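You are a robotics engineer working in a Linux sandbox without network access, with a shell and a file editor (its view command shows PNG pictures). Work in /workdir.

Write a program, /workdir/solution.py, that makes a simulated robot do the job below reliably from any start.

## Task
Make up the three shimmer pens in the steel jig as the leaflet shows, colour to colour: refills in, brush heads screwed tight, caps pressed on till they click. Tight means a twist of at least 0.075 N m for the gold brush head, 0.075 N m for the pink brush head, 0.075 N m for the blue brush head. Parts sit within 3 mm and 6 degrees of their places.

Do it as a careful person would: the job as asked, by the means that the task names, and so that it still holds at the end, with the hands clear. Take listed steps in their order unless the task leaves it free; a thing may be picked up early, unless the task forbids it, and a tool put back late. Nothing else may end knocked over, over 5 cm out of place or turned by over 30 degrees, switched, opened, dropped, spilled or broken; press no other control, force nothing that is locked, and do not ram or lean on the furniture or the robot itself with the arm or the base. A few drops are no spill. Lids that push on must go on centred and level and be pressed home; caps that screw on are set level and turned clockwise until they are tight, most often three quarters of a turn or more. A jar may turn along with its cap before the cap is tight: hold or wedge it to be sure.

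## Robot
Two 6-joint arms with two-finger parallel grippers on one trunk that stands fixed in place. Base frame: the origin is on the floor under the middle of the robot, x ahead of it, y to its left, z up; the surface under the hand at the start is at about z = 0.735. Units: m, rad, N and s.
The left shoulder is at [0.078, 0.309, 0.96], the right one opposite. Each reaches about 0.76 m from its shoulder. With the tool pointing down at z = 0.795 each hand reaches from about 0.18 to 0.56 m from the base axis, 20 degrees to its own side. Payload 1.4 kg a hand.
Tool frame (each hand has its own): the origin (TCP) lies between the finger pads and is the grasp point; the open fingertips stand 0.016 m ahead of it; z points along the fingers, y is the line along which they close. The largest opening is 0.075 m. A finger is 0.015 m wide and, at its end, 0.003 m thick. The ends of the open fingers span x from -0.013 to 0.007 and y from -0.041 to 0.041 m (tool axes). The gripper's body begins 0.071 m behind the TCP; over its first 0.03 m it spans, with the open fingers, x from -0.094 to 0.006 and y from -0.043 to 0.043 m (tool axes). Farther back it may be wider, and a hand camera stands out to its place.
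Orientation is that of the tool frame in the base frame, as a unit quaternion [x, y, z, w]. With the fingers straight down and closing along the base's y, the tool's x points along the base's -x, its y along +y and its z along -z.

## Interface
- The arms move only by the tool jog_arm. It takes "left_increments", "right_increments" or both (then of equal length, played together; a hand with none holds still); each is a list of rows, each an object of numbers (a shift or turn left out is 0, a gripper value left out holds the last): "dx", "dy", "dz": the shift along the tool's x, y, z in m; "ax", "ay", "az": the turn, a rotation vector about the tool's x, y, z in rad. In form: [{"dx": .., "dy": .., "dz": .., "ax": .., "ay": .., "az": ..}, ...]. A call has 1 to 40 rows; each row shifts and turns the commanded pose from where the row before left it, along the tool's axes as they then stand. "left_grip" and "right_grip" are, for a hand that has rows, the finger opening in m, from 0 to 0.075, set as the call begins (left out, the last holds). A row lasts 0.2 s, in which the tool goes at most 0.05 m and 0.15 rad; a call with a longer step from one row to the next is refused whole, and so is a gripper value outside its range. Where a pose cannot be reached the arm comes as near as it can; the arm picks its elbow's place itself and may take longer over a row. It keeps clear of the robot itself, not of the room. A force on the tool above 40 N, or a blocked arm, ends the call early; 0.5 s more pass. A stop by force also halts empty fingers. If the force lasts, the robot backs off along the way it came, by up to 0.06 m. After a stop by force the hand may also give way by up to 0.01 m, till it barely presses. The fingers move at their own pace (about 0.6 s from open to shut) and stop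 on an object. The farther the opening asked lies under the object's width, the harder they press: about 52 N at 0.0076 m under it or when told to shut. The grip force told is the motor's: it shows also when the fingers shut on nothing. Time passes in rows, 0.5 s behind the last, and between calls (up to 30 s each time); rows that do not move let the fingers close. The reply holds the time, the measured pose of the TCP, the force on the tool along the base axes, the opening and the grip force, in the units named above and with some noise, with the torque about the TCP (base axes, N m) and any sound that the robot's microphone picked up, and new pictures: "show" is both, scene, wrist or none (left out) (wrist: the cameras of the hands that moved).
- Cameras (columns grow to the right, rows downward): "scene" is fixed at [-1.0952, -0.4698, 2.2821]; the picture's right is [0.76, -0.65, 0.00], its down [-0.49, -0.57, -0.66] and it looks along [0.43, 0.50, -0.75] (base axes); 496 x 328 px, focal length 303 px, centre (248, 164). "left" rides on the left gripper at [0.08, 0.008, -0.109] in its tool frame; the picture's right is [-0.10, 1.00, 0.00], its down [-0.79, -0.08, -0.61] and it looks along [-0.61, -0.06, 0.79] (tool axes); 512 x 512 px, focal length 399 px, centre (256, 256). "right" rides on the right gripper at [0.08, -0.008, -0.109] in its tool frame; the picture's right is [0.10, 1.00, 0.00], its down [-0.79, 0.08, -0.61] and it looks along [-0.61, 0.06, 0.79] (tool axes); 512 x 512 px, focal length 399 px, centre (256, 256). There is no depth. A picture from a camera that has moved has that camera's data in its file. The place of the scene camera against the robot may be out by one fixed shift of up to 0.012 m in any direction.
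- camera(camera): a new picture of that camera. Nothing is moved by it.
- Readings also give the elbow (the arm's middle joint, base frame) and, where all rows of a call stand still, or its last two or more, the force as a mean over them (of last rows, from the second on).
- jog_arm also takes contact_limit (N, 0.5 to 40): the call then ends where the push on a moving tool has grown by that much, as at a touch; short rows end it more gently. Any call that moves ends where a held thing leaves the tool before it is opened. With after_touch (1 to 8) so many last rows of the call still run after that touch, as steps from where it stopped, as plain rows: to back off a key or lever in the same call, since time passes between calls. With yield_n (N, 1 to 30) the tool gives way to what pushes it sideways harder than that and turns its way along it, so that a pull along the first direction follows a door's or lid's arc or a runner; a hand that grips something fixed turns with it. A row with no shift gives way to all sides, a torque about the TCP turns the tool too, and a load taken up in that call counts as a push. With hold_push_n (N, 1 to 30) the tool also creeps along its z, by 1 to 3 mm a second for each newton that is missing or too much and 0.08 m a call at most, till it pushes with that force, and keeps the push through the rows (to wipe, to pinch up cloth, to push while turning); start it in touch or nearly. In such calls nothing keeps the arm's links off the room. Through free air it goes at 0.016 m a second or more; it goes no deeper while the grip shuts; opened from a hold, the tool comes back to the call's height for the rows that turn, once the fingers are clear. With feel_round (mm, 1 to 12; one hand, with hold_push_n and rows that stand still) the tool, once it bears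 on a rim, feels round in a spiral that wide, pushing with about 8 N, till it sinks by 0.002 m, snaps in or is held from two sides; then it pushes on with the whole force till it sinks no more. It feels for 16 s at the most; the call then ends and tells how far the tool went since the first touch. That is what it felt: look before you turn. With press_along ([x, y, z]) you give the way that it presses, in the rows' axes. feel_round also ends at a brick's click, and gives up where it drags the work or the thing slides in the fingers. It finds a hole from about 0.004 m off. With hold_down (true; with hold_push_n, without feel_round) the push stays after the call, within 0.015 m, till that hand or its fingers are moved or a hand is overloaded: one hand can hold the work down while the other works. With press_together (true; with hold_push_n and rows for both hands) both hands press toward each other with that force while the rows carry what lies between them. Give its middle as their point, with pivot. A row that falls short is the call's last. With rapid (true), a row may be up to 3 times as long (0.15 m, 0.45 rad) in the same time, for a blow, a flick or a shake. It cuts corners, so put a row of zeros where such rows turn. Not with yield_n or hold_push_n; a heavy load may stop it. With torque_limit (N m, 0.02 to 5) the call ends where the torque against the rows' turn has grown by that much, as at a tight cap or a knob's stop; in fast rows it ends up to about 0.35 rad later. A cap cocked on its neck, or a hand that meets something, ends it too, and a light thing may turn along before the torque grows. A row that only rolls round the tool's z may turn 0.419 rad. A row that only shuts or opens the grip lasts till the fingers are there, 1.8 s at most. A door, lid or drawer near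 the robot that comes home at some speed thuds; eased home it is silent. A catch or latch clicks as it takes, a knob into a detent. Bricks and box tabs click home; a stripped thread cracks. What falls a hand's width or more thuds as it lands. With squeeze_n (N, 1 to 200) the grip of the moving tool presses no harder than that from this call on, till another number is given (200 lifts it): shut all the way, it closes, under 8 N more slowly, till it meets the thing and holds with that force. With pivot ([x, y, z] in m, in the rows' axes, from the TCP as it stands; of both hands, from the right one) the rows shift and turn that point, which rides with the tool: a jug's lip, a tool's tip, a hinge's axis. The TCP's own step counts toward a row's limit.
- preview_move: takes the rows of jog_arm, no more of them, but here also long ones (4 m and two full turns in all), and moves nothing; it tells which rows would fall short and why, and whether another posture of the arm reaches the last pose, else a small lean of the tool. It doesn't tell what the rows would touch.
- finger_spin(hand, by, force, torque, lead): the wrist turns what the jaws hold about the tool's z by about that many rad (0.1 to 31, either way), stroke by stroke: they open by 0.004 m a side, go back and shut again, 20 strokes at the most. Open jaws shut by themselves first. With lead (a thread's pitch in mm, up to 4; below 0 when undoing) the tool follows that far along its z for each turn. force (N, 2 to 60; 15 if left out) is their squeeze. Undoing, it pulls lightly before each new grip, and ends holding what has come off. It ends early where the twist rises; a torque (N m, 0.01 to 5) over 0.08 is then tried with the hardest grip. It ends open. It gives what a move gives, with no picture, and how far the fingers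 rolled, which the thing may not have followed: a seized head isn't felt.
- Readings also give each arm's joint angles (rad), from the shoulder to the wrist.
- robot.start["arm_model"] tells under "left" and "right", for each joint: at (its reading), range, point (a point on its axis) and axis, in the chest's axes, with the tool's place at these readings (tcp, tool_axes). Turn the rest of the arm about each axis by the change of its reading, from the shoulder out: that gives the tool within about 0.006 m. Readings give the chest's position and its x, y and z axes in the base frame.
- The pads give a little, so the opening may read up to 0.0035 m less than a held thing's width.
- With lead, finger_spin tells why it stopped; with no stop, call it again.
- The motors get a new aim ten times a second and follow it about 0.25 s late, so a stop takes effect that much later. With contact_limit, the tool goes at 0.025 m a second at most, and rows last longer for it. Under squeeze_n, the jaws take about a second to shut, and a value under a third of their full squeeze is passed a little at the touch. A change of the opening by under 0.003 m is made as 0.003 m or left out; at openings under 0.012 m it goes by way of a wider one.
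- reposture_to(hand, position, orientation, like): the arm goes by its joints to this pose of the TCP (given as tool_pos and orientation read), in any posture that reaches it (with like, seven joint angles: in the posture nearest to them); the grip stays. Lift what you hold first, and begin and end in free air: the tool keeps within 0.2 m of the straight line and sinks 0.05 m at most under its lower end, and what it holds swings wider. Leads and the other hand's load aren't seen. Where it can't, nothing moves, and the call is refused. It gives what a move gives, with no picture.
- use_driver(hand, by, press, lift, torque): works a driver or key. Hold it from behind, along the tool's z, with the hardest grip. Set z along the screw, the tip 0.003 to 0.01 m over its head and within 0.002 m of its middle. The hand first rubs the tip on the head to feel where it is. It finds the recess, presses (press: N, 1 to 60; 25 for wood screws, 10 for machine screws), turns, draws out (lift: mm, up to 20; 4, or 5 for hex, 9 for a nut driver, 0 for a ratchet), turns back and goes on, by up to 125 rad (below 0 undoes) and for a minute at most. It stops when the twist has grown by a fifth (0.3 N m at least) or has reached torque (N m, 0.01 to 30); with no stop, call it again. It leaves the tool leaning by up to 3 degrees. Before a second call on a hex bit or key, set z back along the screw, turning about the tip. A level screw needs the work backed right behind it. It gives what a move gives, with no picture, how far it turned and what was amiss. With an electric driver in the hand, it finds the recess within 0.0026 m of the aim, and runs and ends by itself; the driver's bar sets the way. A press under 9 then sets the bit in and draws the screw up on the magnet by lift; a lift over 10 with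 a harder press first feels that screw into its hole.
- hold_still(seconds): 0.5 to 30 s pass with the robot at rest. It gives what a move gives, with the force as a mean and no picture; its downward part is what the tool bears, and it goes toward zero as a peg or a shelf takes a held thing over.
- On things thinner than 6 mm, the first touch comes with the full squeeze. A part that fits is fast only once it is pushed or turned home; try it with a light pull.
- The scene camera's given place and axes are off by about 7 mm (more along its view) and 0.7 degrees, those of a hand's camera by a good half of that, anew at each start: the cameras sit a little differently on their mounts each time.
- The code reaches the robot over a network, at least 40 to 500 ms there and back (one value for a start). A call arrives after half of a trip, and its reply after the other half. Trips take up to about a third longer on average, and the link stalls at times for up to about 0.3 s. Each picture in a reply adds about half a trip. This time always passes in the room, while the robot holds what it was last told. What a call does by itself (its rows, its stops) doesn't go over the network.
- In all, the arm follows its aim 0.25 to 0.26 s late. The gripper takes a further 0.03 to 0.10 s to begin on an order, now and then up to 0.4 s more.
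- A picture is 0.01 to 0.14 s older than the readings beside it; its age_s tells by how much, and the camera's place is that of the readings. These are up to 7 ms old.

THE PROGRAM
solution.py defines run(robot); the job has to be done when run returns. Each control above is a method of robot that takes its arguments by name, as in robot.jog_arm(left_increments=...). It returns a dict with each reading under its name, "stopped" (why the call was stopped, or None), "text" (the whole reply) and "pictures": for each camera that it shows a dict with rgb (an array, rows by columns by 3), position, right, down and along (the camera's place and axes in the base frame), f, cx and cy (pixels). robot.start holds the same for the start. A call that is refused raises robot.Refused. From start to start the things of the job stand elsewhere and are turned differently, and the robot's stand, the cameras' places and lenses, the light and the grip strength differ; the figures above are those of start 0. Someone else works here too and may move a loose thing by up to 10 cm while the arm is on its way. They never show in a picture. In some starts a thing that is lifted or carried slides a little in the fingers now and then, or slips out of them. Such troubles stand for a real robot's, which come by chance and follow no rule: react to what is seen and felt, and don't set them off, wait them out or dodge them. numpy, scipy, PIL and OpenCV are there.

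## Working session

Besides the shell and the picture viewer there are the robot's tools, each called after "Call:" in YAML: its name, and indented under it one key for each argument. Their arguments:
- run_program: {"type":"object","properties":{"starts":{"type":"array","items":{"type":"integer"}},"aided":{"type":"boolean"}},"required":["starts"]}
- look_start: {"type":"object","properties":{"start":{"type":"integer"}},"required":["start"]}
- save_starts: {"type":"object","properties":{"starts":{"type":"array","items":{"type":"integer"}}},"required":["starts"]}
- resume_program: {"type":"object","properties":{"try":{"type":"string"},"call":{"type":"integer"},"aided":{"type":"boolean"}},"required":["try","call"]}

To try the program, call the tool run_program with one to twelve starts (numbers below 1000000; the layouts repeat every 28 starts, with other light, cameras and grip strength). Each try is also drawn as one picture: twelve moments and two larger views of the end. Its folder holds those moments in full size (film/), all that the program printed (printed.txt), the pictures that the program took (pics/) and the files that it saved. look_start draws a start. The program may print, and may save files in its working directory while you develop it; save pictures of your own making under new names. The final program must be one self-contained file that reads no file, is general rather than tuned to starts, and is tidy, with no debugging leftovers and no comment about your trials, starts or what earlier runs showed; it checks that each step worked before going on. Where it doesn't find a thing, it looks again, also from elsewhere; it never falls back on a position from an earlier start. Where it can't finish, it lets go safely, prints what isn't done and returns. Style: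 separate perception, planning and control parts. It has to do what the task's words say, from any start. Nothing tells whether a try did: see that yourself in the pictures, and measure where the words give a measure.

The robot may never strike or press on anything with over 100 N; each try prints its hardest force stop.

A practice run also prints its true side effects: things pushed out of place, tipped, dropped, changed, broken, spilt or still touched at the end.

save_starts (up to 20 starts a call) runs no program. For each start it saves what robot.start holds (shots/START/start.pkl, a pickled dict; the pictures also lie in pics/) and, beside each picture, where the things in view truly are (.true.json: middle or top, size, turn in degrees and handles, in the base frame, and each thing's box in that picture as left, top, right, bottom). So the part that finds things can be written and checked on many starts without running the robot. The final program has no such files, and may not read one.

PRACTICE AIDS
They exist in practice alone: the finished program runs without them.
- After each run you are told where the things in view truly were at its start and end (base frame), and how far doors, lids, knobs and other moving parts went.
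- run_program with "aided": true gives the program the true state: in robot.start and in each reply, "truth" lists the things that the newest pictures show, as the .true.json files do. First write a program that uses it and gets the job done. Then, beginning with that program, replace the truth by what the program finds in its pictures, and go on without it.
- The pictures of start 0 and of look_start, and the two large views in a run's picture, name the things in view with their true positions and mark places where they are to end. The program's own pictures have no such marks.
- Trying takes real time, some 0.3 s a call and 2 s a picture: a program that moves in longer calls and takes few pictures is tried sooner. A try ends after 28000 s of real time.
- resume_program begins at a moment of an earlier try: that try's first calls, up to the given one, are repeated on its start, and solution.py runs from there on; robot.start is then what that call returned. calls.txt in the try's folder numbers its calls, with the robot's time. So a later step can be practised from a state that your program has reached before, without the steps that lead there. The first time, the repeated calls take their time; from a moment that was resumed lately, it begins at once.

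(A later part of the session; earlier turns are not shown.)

```bash
cd /workdir && cat dev/src/07_control.py dev/src/08_bench.py; cat dev/x0.py; cat dev/build.sh
```

```text
# ======================================================================================
# Control
# ======================================================================================

class Trouble(Exception):
    """A step did not work."""


def jog_row(A, B):
    return dict(zip(("dx", "dy", "dz", "ax", "ay", "az"), map(float, to_twist(inv(A) @ B))))


class Arm:
    """One arm, steered by its joints: each is a soft spring with friction, so its aim has to
    lead it by a lag that depends on its load and on the way it goes."""
    FRICTION = np.array([0.006, -0.002, 0.008, 0.010, 0.0106, 0.011])
    FRICTION_BY_LEVER = np.array([0.0, 0.063, 0.022, 0.066, 0.073, 0.0])
    SAG = np.array([0.0, 0.0034, -0.0054, 0.001, 0.0, 0.0])
    SAG_BY_LEVER = np.array([0.0, 0.018, -0.017, 0.052, 0.176, 0.0])
    SLIDING = np.array([0.5, 1.0, 1.0, 1.0, 1.0, 1.0])
    GAP_WEIGHT = np.array([1.0, 1.0, 0.6, 0.02, 0.02, 0.02])
    KICK = np.array([2.0, 1.5, 1.35, 1.3, 1.45, 1.25])
    KICK_SCATTER = np.array([0.002, 0.0007, 0.0008, 0.0008, 0.0005, 0.0005])

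    def __init__(self, rig, side):
        start = rig.robot.start
        self.rig, self.side = rig, side
        self.chain = Chain(start["arm_model"][side], np.round(start["chest position"], 2))
        self.calibration = Calibration(self.chain)
        self.aim = self.chain.rest.copy()
        self.kick = np.zeros((3, 6))
        self.tints = []
        self.load = None
        self.read(start)
        self.mount = inv(self.chain.forward(self.q)) @ picture_pose(start["pictures"][side])

    def read(self, reply):
        """Join the coarse joint readings and the fine tool reading."""
        q = np.array(reply[self.side + "_joint angles"])[JOINTS]
        tool = pose(reply[self.side + "_tool_pos"], Rotation.from_quat(reply[self.side + "_orientation"]).as_matrix())
        weight = np.r_[[12.0] * 3, [1.0] * 3]
        jacobian = self.chain.jacobian(q) * weight[:, None]
        self.q = q + np.linalg.solve(jacobian.T @ jacobian + np.eye(6),
                                     jacobian.T @ (pose_gap(self.chain.forward(q), tool) * weight))
        self.opening = reply[self.side + "_gripper_width"]
        self.torque = np.array(reply[self.side + "_ft_torque"])

    @property
    def tool(self):
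        return self.calibration.tool(self.q, self.aim - self.q)

    @property
    def holding(self):
        return self.load is not None and self.opening > self.load.kind.radius

    def sag_and_friction(self, q):
        """The lead at which the joints rest easy, and how much more makes them slide."""
        lever = self.chain.jacobian(q, Calibration.HAND_MIDDLE)[2]
        return self.SAG + self.SAG_BY_LEVER * lever, self.FRICTION + self.FRICTION_BY_LEVER * np.abs(lever)

    def easy_aim(self, q):
        return q + self.sag_and_friction(q)[0]

    def push_lead(self, q, point, force):
        """The lead that makes a point of the tool push down so hard."""
        return -force * self.chain.jacobian(q, point)[2] / STIFFNESS

    def send(self, aims, opening=None, rests=0, **options):
        """Lead the joints' aim through a list of angles."""
        rows = []
        for last, aim in zip([self.aim] + aims, aims):
            gap = pose_gap(self.chain.forward(last), self.chain.forward(aim))
            count = int(max(np.linalg.norm(gap[:3]) / 0.035, np.linalg.norm(gap[3:]) / 0.11,
                            np.abs(aim - last).max() / 0.11)) + 1
            poses = [self.chain.forward(q) for q in np.linspace(last, aim, count + 1)]
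            rows += [jog_row(A, B) for A, B in zip(poses, poses[1:])]
        rows += [{"dx": 0.0}] * rests
        if opening is not None:
            options[self.side + "_grip"] = float(opening)
        for first in range(0, len(rows), 40):
            stopped = self.rig.call("jog_arm", **{self.side + "_increments": rows[first:first + 40]}, **options)
            if stopped:
                self.take_aim()
                raise Trouble(f"the {self.side} arm was {stopped}")
        self.aim = ([self.aim] + aims)[-1].copy()
        if self.load and not self.holding:
            raise Trouble(f"the {self.load} left the fingers")

    def take_aim(self):
        """Set the aim outright to where the arm stands; rows alone let it drift."""
        aim = np.clip(self.easy_aim(self.q), *self.chain.limits.T)
        tool = self.chain.forward(aim)
        if not self.rig.call("reposture_to", hand=self.side, position=tool[:3, 3].tolist(),
                             orientation=Rotation.from_matrix(tool[:3, :3]).as_quat().tolist(),
                             like=np.insert(aim, 2, 0.0).tolist()):
            self.aim = aim

    def relax(self):
        self.send([self.easy_aim(self.q)])

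    def drive(self, path, opening=None, point=None, force=0.0):
        """Run through joint readings in one go, a point of the tool pushing down so hard."""
        def aim_at(q, way):
            sag, friction = self.sag_and_friction(q)
            return q + sag + way * friction * self.SLIDING + (self.push_lead(q, point, force) if force else 0.0)

        self.kick *= 0.5
        ways = np.clip(np.diff([self.q] + path, axis=0) / 0.004, -1, 1)
        self.send([aim_at(self.q, ways[0])] + [aim_at(q, way) for q, way in zip(path, ways)], opening)

    def follow(self, path, opening=None):
        self.drive(path, opening)
        self.relax()

    def slide(self, tool, step=0.006):
        """Take the tool straight to a pose, so far in each row."""
        path = line(self, self.tool, tool, step)
        if path is None:
            raise Trouble(f"the {self.side} arm cannot go straight there")
        self.follow(path)

    def grip(self, opening, squeeze=20.0):
        self.send([], opening, rests=3, squeeze_n=float(squeeze))

    def nudge(self, gap, point, within):
        """Close a small gap at a point of the tool. A steady lead would make a joint stick and
        then jump, so each gets a short kick, whose strength is learnt from what the last ones did."""
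        effect = self.chain.jacobian(self.q, point) * self.GAP_WEIGHT[:, None]
        step = fewest_turns(effect, gap * self.GAP_WEIGHT, self.KICK_SCATTER, within / 2)
        sag, friction = self.sag_and_friction(self.q)
        way, before, joints = np.sign(step).astype(int), self.q, np.arange(6)
        strength = self.KICK * friction + self.kick[way, joints] + 2.0 * np.minimum(np.abs(step), 0.012)
        self.send([before + sag + way * strength, before + sag])
        short = way * (step - (self.q - before))
        self.kick[way, joints] += np.clip(1.3 * short, -0.3 * friction, 0.2 * friction)

    def settle(self, tool, point=(0, 0, 0), within=0.001, tries=6):
        """Bring a point of the tool to its place, as far as the readings tell."""
        for _ in range(tries):
            gap = pose_gap(self.tool @ pose(point), tool @ pose(point))
            miss = np.linalg.norm(gap * self.GAP_WEIGHT)
            if miss < within:
                break
            if miss > 0.005:
                self.slide(tool, 0.003)
            else:
                self.nudge(gap, point, within)

    def dipping(self, point, depth):
        """The shift of a point of the tool that sinks so deep by the shoulder alone."""
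        way = self.chain.jacobian(self.q, point)[:3, 1]
        return way * depth / -way[2]

    def dip(self, point, depth):
        """Lower a point of the tool by the shoulder alone: the other joints stick, so its way is known."""
        turn = np.eye(6)[1] * depth / -self.chain.jacobian(self.q, point)[2, 1]
        sag, friction = self.sag_and_friction(self.q)
        start = self.q + sag + np.sign(turn) * friction
        self.send([start + turn * share for share in (0.2, 0.6, 1.0, 1.2)])
        self.relax()


class Rig:
    """The robot with both arms, their cameras and its microphone."""

    def __init__(self, robot):
        self.robot = robot
        self.arms = [Arm(self, "left"), Arm(self, "right")]
        self.left, self.right = self.arms
        self.heard = []

    def other(self, arm):
        return self.right if arm is self.left else self.left

    def call(self, name, **arguments):
        """Make a move; gives why it was refused or stopped, or None."""
        try:
            reply = getattr(self.robot, name)(**arguments)
        except self.robot.Refused as refusal:
            trace('REFUSED', name, refusal)  # DEV
            return f"refused: {refusal}"
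        self.reply = reply  # DEV
        for arm in self.arms:
            arm.read(reply)
        if reply.get("heard"):
            self.heard.append(str(reply["heard"]))
        return reply["stopped"]

    def picture(self, arm):
        return self.robot.camera(camera=arm.side)["pictures"][arm.side]

    def look(self, arm):
        """A new view from a hand. Where it shows the grid, the arm's model learns from it."""
        view = View(self.picture(arm), arm.tool @ arm.mount)
        tint = np.median(arm.tints, axis=0) if arm.tints else np.ones(3)
        view.rgb /= tint
        found = locate_on_grid(view)
        if found:
            camera, doubt, colour = found
            seen = arm.calibration.learn(arm.q, arm.aim - arm.q, camera @ inv(arm.mount), doubt)
            if seen is not None:
                view.camera, view.on_grid = seen @ arm.mount, True
                if len(arm.tints) < 7:
                    arm.tints.append(tint * colour / MAT_RGB)
                    view.rgb *= tint / np.median(arm.tints, axis=0)
        view.hands = [solid for each in self.arms for solid in hand_solids(each.tool, each.opening)]
        return view
# ======================================================================================
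# Keeping track of the desk
# ======================================================================================

SIBLINGS = {BARREL: (BARREL, REFILL), REFILL: (BARREL, REFILL), HEAD: (HEAD, CAP), CAP: (HEAD, CAP)}


class Bench:
    """What is known of the desk, and the looking and moving that keeps it up to date."""
    # Views of one arm's half of the desk: ahead of and beside the jig, the turn and the slope.
    SWEEP = ((0.1, 0.17, 0.6, 50), (-0.1, 0.17, -0.6, 72), (0.02, 0.23, 0.0, 55),
             (-0.12, 0.36, -0.4, 72), (0.1, 0.35, -0.6, 50))
    # Views of the desk's middle: so far to the arm's own side, the turn and the slope.
    MIDDLE = ((0.13, 0.0, 60), (0.06, 0.3, 53), (0.0, -0.3, 47), (-0.04, 0.3, 42),
              (0.2, 0.3, 55), (-0.1, 0.0, 40), (0.08, -0.4, 62), (0.0, 0.0, 55))

    def __init__(self, rig):
        self.rig = rig
        self.mat = Mat(np.array([0.2, -1.0]), np.array([0.76, 1.0]))
        self.jig = None
        self.parts = {}
        self.pens = {}
        self.joined = set()
        self.stands = [(box((0.25, 0.8), (-0.8, 0.8), (0.7, 0.85)), np.eye(4))]

    def things(self, *skip):
        return [part for part in [*self.parts.values(), *self.pens.values()] if part not in skip]

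    def solids(self):
        leaflet = (BACKDROP, pose((self.mat.high[0] + 0.012, 0, MAT_Z)))
        return self.stands + [leaflet] + (self.jig.solids() if self.jig else [])

    def space(self, *skip, others=()):
        return Space(self.mat, self.things(*skip), self.solids(), others)

    def blockers(self, *skip):
        return self.solids() + [solid for part in self.things(*skip) for solid in part.solids()]

    def nearest_arms(self, place):
        return sorted(self.rig.arms, key=lambda arm: np.linalg.norm(place - arm.chain.points[0]))

    def join(self, kind, colour):
        """Count a part as one with its pen from now on."""
        part = self.parts.pop((kind, colour))
        self.pens[colour] = Part(FITTINGS[kind].pen, colour, self.pens.get(colour, part).pose)
        self.joined.add((kind, colour))

    # ---- moving about ----

    def travel(self, arm, q, opening=None):
        other = self.rig.other(arm)
        space = self.space(others=[(other, other.q, other.opening)])
        stops = None if q is None else route(arm, arm.q, q, space, max(arm.opening, opening or 0), arm.load)
        if stops is None:
            raise Trouble(f"there is no clear way for the {arm.side} arm")
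        arm.follow(stops, opening)
        arm.take_aim()

    def park(self, arm):
        q = np.r_[0.1 * np.sign(arm.chain.points[0, 1]), 0.1, 1.6, 1.2, arm.chain.rest[4], 0.0]
        if np.abs(arm.q - q).max() > 0.1:
            self.travel(arm, q)

    def look_at(self, arm, points, turn=0.0, slope=55 * DEG, distance=0.32):
        """A view of some points, turned so far from the arm's own bearing: a list of one or none."""
        other = self.rig.other(arm)
        bearing = azimuth(np.atleast_2d(points).mean(axis=0) - arm.chain.points[0]) + turn
        q = plan_view(arm, points, self.space(others=[(other, other.q, other.opening)]), about(bearing), slope, distance)
        if q is None:
            return []
        self.travel(arm, q, OPEN)
        return [self.rig.look(arm)]

    def watch(self, arm, points, tools, skip):
        """Bring the other hand's camera to where it sees these points across this hand's own view."""
        eye = self.rig.other(arm)
        readings = [q for q in map(arm.calibration.joints, tools) if q is not None] + [arm.q]
        space = self.space(others=[(arm, q, STYLES[arm.load.kind].opening) for q in readings])
        hiding = hand_solids(tools[0], arm.opening) + [solid for part in self.things(skip) for solid in part.solids()]
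        self.travel(eye, plan_view(eye, points, space, across(azimuth(tools[0][:3, 1]) - np.pi / 2),
                                   35 * DEG, 0.22, hiding), OPEN)

    # ---- finding things ----

    def learn_mount(self, arm):
        """Find how the camera sits on the hand, from the fingers that it sees."""
        side = np.sign(arm.chain.points[0, 1])
        for y, slope in ((0.15, 60), (0.05, 50), (0.25, 68)):
            self.travel(arm, plan_view(arm, (0.52, y * side, MAT_Z), self.space(), about(-0.3 * side), slope * DEG, 0.33))
            shots = []
            for opening in (0.035, OPEN):
                arm.grip(opening)
                shots.append((self.rig.picture(arm), arm.opening))
            mount, support = fit_mount(shots, arm.mount)
            trace('mount', arm.side, support)  # DEV
            if support > 0.6:
                arm.mount = mount
                return
        raise Trouble(f"the {arm.side} camera does not show its fingers clearly")

    def look_for_jig(self, arm):
        """The jig as one arm's camera finds it, and the views taken for that."""
        side, views = np.sign(arm.chain.points[0, 1]), []
        for count, (y, turn, slope) in enumerate(self.MIDDLE, 1):
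            views += [view for view in self.look_at(arm, (0.52, y * side, MAT_Z), turn * side, slope * DEG) if view.on_grid]
            jig = find_jig(views) if count >= 4 and len(views) >= 2 else None
            if jig:
                return jig, views
        raise Trouble("the jig is not to be seen")

    def sweep(self, arm, shift=0.0):
        side, centre = np.sign(arm.chain.points[0, 1]), self.jig.pose[:3, 3]
        return [view for x, y, turn, slope in self.SWEEP
                for view in self.look_at(arm, centre + (x, y * side, -JIG_HEIGHT), (turn + shift) * side, slope * DEG)]

    def note(self, views, kinds, colour, around=None):
        """Look for the loose ones among these parts in some views, and record what is found."""
        kinds = [kind for kind in kinds if (kind, colour) not in self.joined]
        known = [part for part in self.things() if part.colour != colour or part.kind not in kinds]
        found = find_parts(views, kinds, colour, self.mat, [part for part in known if part.colour == colour],
                           self.jig.solids(), around)
        for part in found:
            self.parts = {key: other for key, other in self.parts.items() if other in known or not overlap(part, other)}
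        self.parts.update({(part.kind, colour): part for part in found})
        return {part.kind: part for part in found}

    def survey(self):
        """Calibrate both arms on one and the same grid, and find the jig, the mat and the parts."""
        halves = []
        for arm in self.rig.arms:
            self.learn_mount(arm)
            jig, views = self.look_for_jig(arm)
            if halves:
                cells = np.round((self.jig.pose - jig.pose)[:3, 3] / GRID_PITCH) * GRID_PITCH
                arm.calibration.move_world(cells)
                for view in views:
                    view.move(cells)
                trace('jig', cells, (self.jig.pose - jig.pose)[:3, 3] * 1e3)  # DEV
            else:
                self.jig = jig
            halves.append(views + self.sweep(arm))
            self.park(arm)
        self.mat = find_mat(halves[0] + halves[1])
        for kinds, order in (((BARREL, REFILL), halves), ((HEAD, CAP), halves[::-1])):
            for colour, views in itertools.product(COLOURS, order):
                missing = [kind for kind in kinds if (kind, colour) not in self.parts]
                if missing:
                    self.note(views, missing, colour)
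        self.stands = [(STAND, pose(part.at(0))) for part in self.things() if part.upright and part.kind in SIBLINGS[BARREL]]

    def find(self, kind, colour, place):
        """Look closely for a part where it should be, where its like is, round about, and all over."""
        others = [part.middle for (other, hue), part in self.parts.items()
                  if hue == colour and other is not kind and other in SIBLINGS[kind]]
        spots = [] if place is None else [(place, 0.04), (place, 0.15)]
        for spot, radius in spots + [(spot, 0.04) for spot in others]:
            arm = self.nearest_arms(spot)[0]
            self.park(self.rig.other(arm))
            views = [view for turn in (0.55, -0.55) for view in self.look_at(arm, spot, turn, 55 * DEG, 0.19 + radius)]
            part = self.note(views, SIBLINGS[kind], colour, (spot, radius)).get(kind) if views else None
            for v in views: shot(v, 'find', [part] if part else [], spot if radius < 0.1 else None)  # DEV
            if part:
                return part if radius < 0.1 else self.find_again(part)
        for shift, arm in itertools.product((0.0, 0.4), self.nearest_arms(self.jig.pose[:3, 3] if place is None else place)):
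            self.park(self.rig.other(arm))
            views = self.sweep(arm, shift) + self.look_for_jig(arm)[1]
            part = self.note(views, SIBLINGS[kind], colour).get(kind)
            if part:
                return self.find_again(part)
        self.parts.pop((kind, colour), None)
        raise Trouble(f"the {colour} {kind.name} is not to be seen")

    def find_again(self, part):
        """Make sure of a part that was seen from afar."""
        arm = self.nearest_arms(part.middle)[0]
        self.park(self.rig.other(arm))
        views = [view for turn in (0.5, -0.5) for view in self.look_at(arm, part.middle, turn, 55 * DEG, 0.23)]
        near = self.note(views, SIBLINGS[part.kind], part.colour, (part.middle, 0.04)).get(part.kind) if views else None
        for v in views: shot(v, 'again', [near] if near else [], part.middle)  # DEV
        if near is None:
            raise Trouble(f"the {part} is not where it seemed to be")
        return near

    def find_jig_again(self, arm):
        """See where the jig stands now; its pens have gone with it."""
        jig = self.look_for_jig(arm)[0]
        by = jig.socket(COLOURS[0]) @ inv(self.jig.socket(COLOURS[0]))
        for pen in self.pens.values():
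            pen.pose = by @ pen.pose
        self.jig = jig
import pickle, time, traceback, sys, types
np.set_printoptions(precision=2,suppress=True,linewidth=190)
KINDS={k.name:k for k in (BARREL,REFILL,HEAD,CAP)}; KINDS.update({'pen'+k.name:f.pen for k,f in FITTINGS.items()})
ROBOT=[None]; T0=time.time(); LOGF=open('trace.txt','w',buffering=1)
class Counted:
    def __init__(s,robot,n=0): s._r=robot; s.n=n; s.start=robot.start; s.Refused=robot.Refused; s.truth={}; s.t=0; ROBOT[0]=s
    def __getattr__(s,name):
        f=getattr(s._r,name)
        def g(**k):
            s.n+=1; r=f(**k); s.t=r.get('time_s',s.t)
            if r.get('heard') or r.get('stopped'): trace('!!',name,r.get('heard'),r.get('stopped'))
            if r.get('truth'): s.truth={t['name']:t for t in r['truth']} if isinstance(r['truth'],list) else r['truth']
            return r
        return g
def trace(*a): print('%4d %4.0f'%(ROBOT[0].n,ROBOT[0].t),*a,file=LOGF)
def _reg():
    m=types.ModuleType(Bench.__module__); m.__dict__.update(globals()); sys.modules[Bench.__module__]=m
class _P(pickle.Pickler):
    def persistent_id(s,o):
        if isinstance(o,Kind): return ('kind',[n for n,k in KINDS.items() if k is o][0])
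        if isinstance(o,Counted): return ('robot',)
def mark(job,name):
    _reg(); reply=job.rig.reply; job.rig.reply=None
    _P(open(f'state_{name}.pkl','wb')).dump((job,ROBOT[0].n)); job.rig.reply=reply
    trace('CHECKPOINT',name,'wall %.0f cpu %.0f'%(time.time()-T0,time.process_time()))
def undump(robot,path):
    _reg(); c=Counted(robot)
    class U(pickle.Unpickler):
        def persistent_load(s,p): return KINDS[p[1]] if p[0]=='kind' else c
    job,c.n=U(open(path,'rb')).load(); job.rig.reply=robot.start
    return job
SN=[0]
def shot(view,name,parts=(),centre=None):
    scale=1.0 if centre is None else float(np.clip(np.linalg.norm(view.eye-centre)/0.1,1,3)); size=400
    im=cv2.resize(np.clip(view.rgb[...,::-1],0,255).astype('u1'),None,fx=scale,fy=scale,interpolation=cv2.INTER_CUBIC)
    for part in parts:
        for p,w in part.solids():
            cv2.polylines(im,[cv2.convexHull(((view.project(apply(w,p.points))*scale-0.5)*8).astype('i4'))],True,(0,0,255),1,cv2.LINE_AA,3)
    im=cv2.resize(im,(size,size)) if centre is None else cv2.getRectSubPix(im,(size,size),tuple(map(float,view.project(np.asarray(centre))*scale)))
    if (view.camera[:3,1]@Z)>0: im=im[::-1,::-1].copy()
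    SN[0]+=1; cv2.putText(im,'%s @%d'%(name,ROBOT[0].n),(4,36),0,0.6,(0,255,255),2); cv2.imwrite('snap%04d_%03d.jpg'%(ROBOT[0].n,SN[0]),im)
_run=run
def run(robot):
    try: _run(Counted(robot))
    except BaseException: trace('CRASH',traceback.format_exc()); raise
    finally: trace('END wall %.0f cpu %.0f'%(time.time()-T0,time.process_time()))
#!/bin/bash
# build.sh [--final] [experiment.py ...]
cd /workdir
python3 - "$@" <<'P'
import sys,glob
final='--final' in sys.argv
parts=[open(f).read().strip('\n') for f in sorted(glob.glob('dev/src/*.py'))]
src='\n\n\n'.join(parts)+'\n'
clean=''.join(l for l in src.splitlines(True) if not l.rstrip().endswith('# DEV'))
open('dev/lib.py','w').write(src+'\ndef trace(*a): pass\ndef shot(*a): pass\ndef mark(*a): pass\n')
open('dev/clean.py','w').write(clean)
open('solution.py','w').write(clean if final else '\n\n\n'.join([src]+[open(f).read() for f in sys.argv[1:]]))
P
python3 -m py_compile solution.py dev/clean.py
```

```bash
cd /workdir && grep -nE "TROUBLE|MISSED|CHECKPOINT|!!|REFUSED|direct|relay| rest|CRASH|END|pressed" runs/030_start3/trace.txt | cut -c1-220
```

```text
10:  92  105 CHECKPOINT survey wall 59 cpu 26
11:  92  105 direct blue barrel left [455.1  305.11 783.61] [ 0. -0.  1.] cost 0.58 lean 25
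23: 132  178  rest ['0.91'] 0.78 190 [ 0.51 -0.24  0.14] [-0. -0.  1.]
24: 132  178 CHECKPOINT rrel_blue wall 94 cpu 33
25: 132  178 direct pink barrel left [455.29 194.82 783.81] [-0.  0.  1.] cost 0.42 lean 20
38: 181  241    MISSED
47: 205  263    MISSED
57: 232  289  rest ['0.92'] 0.79 144 [ 0.42 -0.22  0.06] [0. 0. 1.]
58: 232  289 CHECKPOINT rrel_pink wall 169 cpu 45
59: 232  289 direct gold barrel left [454.99 249.89 782.46] [-0.01 -0.01  1.  ] cost 0.20 lean 10
71: 277  349  rest ['0.97'] 0.73 118 [ 0.14  0.05 -0.06] [0. 0. 1.]
72: 277  349 CHECKPOINT rrel_gold wall 202 cpu 51
73: 277  349 direct blue refill left [555.6  249.54 782.87] [-0.01  0.01  1.  ] cost 0.53 lean 30
95: 332  421 TROUBLE refill blue the blue refill will not go down
118: 389  486  rest ['0.73'] 0.57 25 [-0.22  0.05 -0.78] [-0.01  0.01  1.  ]
119: 389  486 CHECKPOINT fill_blue wall 298 cpu 66
120: 389  486 direct pink refill left [555.52 304.85 782.93] [0. 0. 1.] cost 0.46 lean 25
140: 445  560  rest ['0.67'] 0.66 29 [-0.32  0.26 -0.93] [-0.01 -0.    1.  ]
141: 445  560 CHECKPOINT fill_pink wall 345 cpu 74
142: 445  560 direct gold refill left [555.32 194.66 783.05] [-0.  0.  1.] cost 0.37 lean 20
156: 495  629  rest ['0.52'] 0.71 32 [-0.89  0.17  0.03] [ 0.02 -0.    1.  ]
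157: 495  629 CHECKPOINT fill_gold wall 388 cpu 81
159: 506  643 relay gold brush head right [ 539.09 -286.37  751.58] [-0.95 -0.31  0.02] cost 0.03 open 0.040 [ 410.75 -213.25  752.5 ]
164: 537  692 direct gold brush head right [ 411.4  -213.57  751.55] [-0.05  1.   -0.01] cost 0.69 lean 63
187: 608  774    MISSED
202: 641  800    MISSED
211: 669  826  rest ['0.79', ('0.67', array([-0.34, -0.15, -1.02]))] 0.12 28 [ 1.47 -0.69 -0.49] [0.01 0.01 1.  ]
212: 669  826 TROUBLE brush head gold the gold brush head does not sit in its place
213: 680  844  rest ['0.93'] 0.26 61 [ 1.16 -1.14 -1.7 ] [-0.02  0.01  1.  ]
217: 704  877 TROUBLE brush head gold the gold brush head is not where it seemed to be
218: 712  888  rest ['0.91'] 0.24 55 [ 1.07 -1.14 -1.8 ] [-0.01 -0.    1.  ]
222: 736  920 TROUBLE brush head gold no hand can take the gold brush head where it is
224: 744  937 TROUBLE brush head gold no hand can take the gold brush head where it is
226: 752  955 TROUBLE brush head gold no hand can take the gold brush head where it is
227: 752  955 CHECKPOINT head_gold wall 582 cpu 129
229: 763  977 direct pink brush head left [429.09 -92.71 751.78] [-0.98 -0.2   0.01] cost 1.42 lean 57
243: 817 1049  rest ['0.95'] 0.66 172 [ 0.34 -0.18  0.06] [-0. -0.  1.]
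255: 928 1301 CHECKPOINT head_pink wall 764 cpu 143
257: 939 1316 direct blue brush head right [ 356.52 -249.17  745.29] [ 0.86 -0.51 -0.01] cost 0.58 lean 63
275: 993 1377 TROUBLE brush head blue the place of the blue pen is not as it was
276:1023 1417  rest ['0.76'] 0.52 124 [-0.01 -0.28 -0.76] [-0.  0.  1.]
288:1149 1680 CHECKPOINT head_blue wall 971 cpu 157
289:1149 1680 TROUBLE brush head gold no hand can take the gold brush head where it is
291:1162 1704 TROUBLE brush head gold no hand can take the gold brush head where it is
293:1170 1722 TROUBLE brush head gold no hand can take the gold brush head where it is
295:1178 1739 TROUBLE brush head gold no hand can take the gold brush head where it is
297:1186 1757 TROUBLE brush head gold no hand can take the gold brush head where it is
298:1186 1757 CHECKPOINT head_gold wall 1033 cpu 197
300:1197 1779 relay pink cap right [ 641.47 -110.44  751.88] [-0.22 -0.97 -0.01] cost 2.59 open 0.050 [ 403.5 -260.5  752. ]
305:1231 1834 direct pink cap right [ 404.27 -263.77  752.01] [-0.38  0.93  0.02] cost 0.65 lean 61
320:1277 1894  rest ['0.44', ('0.82', array([ 0.46, -0.88,  0.6 ]))] 0.94 202 [ 0.33 -0.47 -0.46] [-0.01 -0.    1.  ]
323:1293 1919 !! jog_arm snap None
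324:1293 1919   pressed 9 [5.4, -3.6, 9.6] ['snap']
326:1298 1924 CHECKPOINT cap_pink wall 1116 cpu 208
328:1309 1939 relay blue cap right [ 631.67 -173.09  751.83] [ 0.79  0.62 -0.  ] cost 0.45 open 0.040 [ 403.5 -280.5  752. ]
333:1341 1984 direct blue cap right [ 403.6  -279.23  751.37] [ 1.    0.05 -0.  ] cost 0.77 lean 74
352:1393 2042  rest ['0.79', ('0.38', array([0.71, 1.3 , 0.01]))] 0.82 131 [-0.11 -2.07 -0.89] [0.01 0.01 1.  ]
355:1409 2069 !! jog_arm snap None
356:1409 2069   pressed 12 [5.9, 3.5, 12.9] ['snap']
358:1414 2075 CHECKPOINT cap_blue wall 1197 cpu 218
359:1419 2082 END wall 1199 cpu 218
```

```bash
cd /workdir && grep -nE "TROUBLE|MISSED|CHECKPOINT|!!|REFUSED|direct|relay| rest|CRASH|END|pressed" runs/030_start1/trace.txt | cut -c1-220
```

```text
11:  92  111 CHECKPOINT survey wall 61 cpu 27
12:  92  111 direct blue barrel left [455.31 244.9  783.82] [-0.  0.  1.] cost 0.76 lean 35
23: 129  185    MISSED
37: 174  230  rest ['0.85'] 0.79 207 [ 0.35 -0.08  0.21] [-0. -0.  1.]
38: 174  230 CHECKPOINT rrel_blue wall 118 cpu 35
39: 174  230 direct pink barrel left [455.1  134.91 784.45] [-0.  0.  1.] cost 0.61 lean 25
51: 221  301  rest ['0.93'] 0.81 201 [ 0.36 -0.27  0.1 ] [-0. -0.  1.]
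52: 221  301 CHECKPOINT rrel_pink wall 161 cpu 41
53: 221  301 direct gold barrel left [455.16 189.83 783.04] [-0.02 -0.    1.  ] cost 0.48 lean 19
65: 268  374  rest ['0.97'] 0.70 169 [0.02 0.14 0.17] [-0.  0.  1.]
66: 268  374 CHECKPOINT rrel_gold wall 201 cpu 48
72: 432  584 TROUBLE refill blue the blue refill is not where it seemed to be
79: 601  799 TROUBLE refill blue the blue refill is not to be seen
84: 754  993 TROUBLE refill blue the blue refill is not to be seen
89: 910 1191 TROUBLE refill blue the blue refill is not to be seen
94:1066 1391 TROUBLE refill blue the blue refill is not to be seen
95:1066 1391 CHECKPOINT fill_blue wall 652 cpu 152
96:1066 1391 direct pink refill left [555.34 244.79 782.95] [-0.  0.  1.] cost 0.53 lean 30
116:1121 1467  rest ['0.73'] 0.29 14 [-0.09 -0.15 -0.14] [-0.01  0.01  1.  ]
117:1121 1467 TROUBLE refill pink the pink refill does not sit in its place
118:1133 1484  rest ['0.72'] 0.46 22 [-0.04 -0.01 -0.63] [0.01 0.   1.  ]
119:1133 1484 CHECKPOINT fill_pink wall 702 cpu 161
120:1133 1484 direct gold refill left [555.53 134.6  783.21] [-0.01  0.01  1.  ] cost 0.46 lean 24
145:1210 1578  rest ['0.36', ('0.75', array([-1.96, -0.83, -1.22]))] 0.31 16 [-0.03  0.23  0.4 ] [-0.01  0.01  1.  ]
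146:1210 1578 CHECKPOINT fill_gold wall 759 cpu 170
151:1366 1777 TROUBLE refill blue the blue refill is not to be seen
156:1522 1974 TROUBLE refill blue the blue refill is not to be seen
161:1678 2173 TROUBLE refill blue the blue refill is not to be seen
167:1842 2385 TROUBLE refill blue the blue refill is not where it seemed to be
174:1980 2563 TROUBLE refill blue the blue refill is not where it seemed to be
175:1980 2563 CHECKPOINT fill_blue wall 1192 cpu 269
177:1991 2578 TROUBLE brush head gold no hand can take the gold brush head where it is
179:1999 2591 TROUBLE brush head gold no hand can take the gold brush head where it is
181:2007 2604 TROUBLE brush head gold no hand can take the gold brush head where it is
183:2015 2617 TROUBLE brush head gold no hand can take the gold brush head where it is
185:2023 2631 TROUBLE brush head gold no hand can take the gold brush head where it is
186:2023 2631 CHECKPOINT head_gold wall 1227 cpu 284
188:2031 2645 relay pink brush head right [ 303.99 -151.24  740.47] [ 0.72 -0.54 -0.44] cost 0.17 open 0.040 [ 410.75 -193.25  752.5 ]
193:2063 2697 relay pink brush head right [ 418.66 -190.34  749.44] [ 0.92  0.29 -0.27] cost 0.03 open 0.040 [ 410.75 -193.25  752.5 ]
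198:2094 2743 relay pink brush head right [ 415.72 -192.78  749.37] [ 0.91  0.31 -0.28] cost 0.03 open 0.040 [ 410.75 -193.25  752.5 ]
203:2128 2795 relay pink brush head right [ 414.27 -190.5   749.28] [ 0.92  0.28 -0.27] cost 0.03 open 0.040 [ 410.75 -193.25  752.5 ]
207:2151 2832 TROUBLE brush head pink the pink brush head will not lie so that it can be taken
209:2159 2841 relay pink brush head right [ 413.64 -193.05  749.33] [ 0.92  0.28 -0.28] cost 0.03 open 0.040 [ 410.75 -193.25  752.5 ]
214:2192 2889 direct pink brush head right [ 411.71 -194.45  751.93] [ 0.96  0.29 -0.  ] cost 0.91 lean 78
237:2251 2961    MISSED
245:2279 2991  rest ['0.79', ('0.96', array([ 1.  ,  0.35, -0.05]))] 0.69 174 [-0.28  0.14  0.01] [0. 0. 1.]
257:2406 3278 CHECKPOINT head_pink wall 1546 cpu 323
259:2414 3291 TROUBLE brush head gold no hand can take the gold brush head where it is
261:2422 3304 TROUBLE brush head gold no hand can take the gold brush head where it is
263:2430 3318 TROUBLE brush head gold no hand can take the gold brush head where it is
265:2438 3331 TROUBLE brush head gold no hand can take the gold brush head where it is
267:2446 3345 TROUBLE brush head gold no hand can take the gold brush head where it is
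268:2446 3345 CHECKPOINT head_gold wall 1583 cpu 339
270:2454 3358 relay pink cap right [ 582.97 -447.82  745.54] [ 0.99 -0.16 -0.01] cost 0.24 open 0.040 [ 403.5 -340.5  752. ]
275:2487 3411 direct pink cap right [ 403.21 -338.39  751.4 ] [ 0.13 -0.99  0.  ] cost 0.62 lean 58
292:2541 3484  rest ['0.89', ('0.79', array([ 1.27, -1.31,  0.16]))] 0.91 212 [-0.05  0.11 -0.15] [-0.  0.  1.]
295:2561 3517 !! jog_arm snap None
296:2561 3517   pressed 12 [5.6, 4.0, 12.4] ['snap']
298:2566 3523 CHECKPOINT cap_pink wall 1671 cpu 350
299:2571 3531 END wall 1673 cpu 351
```

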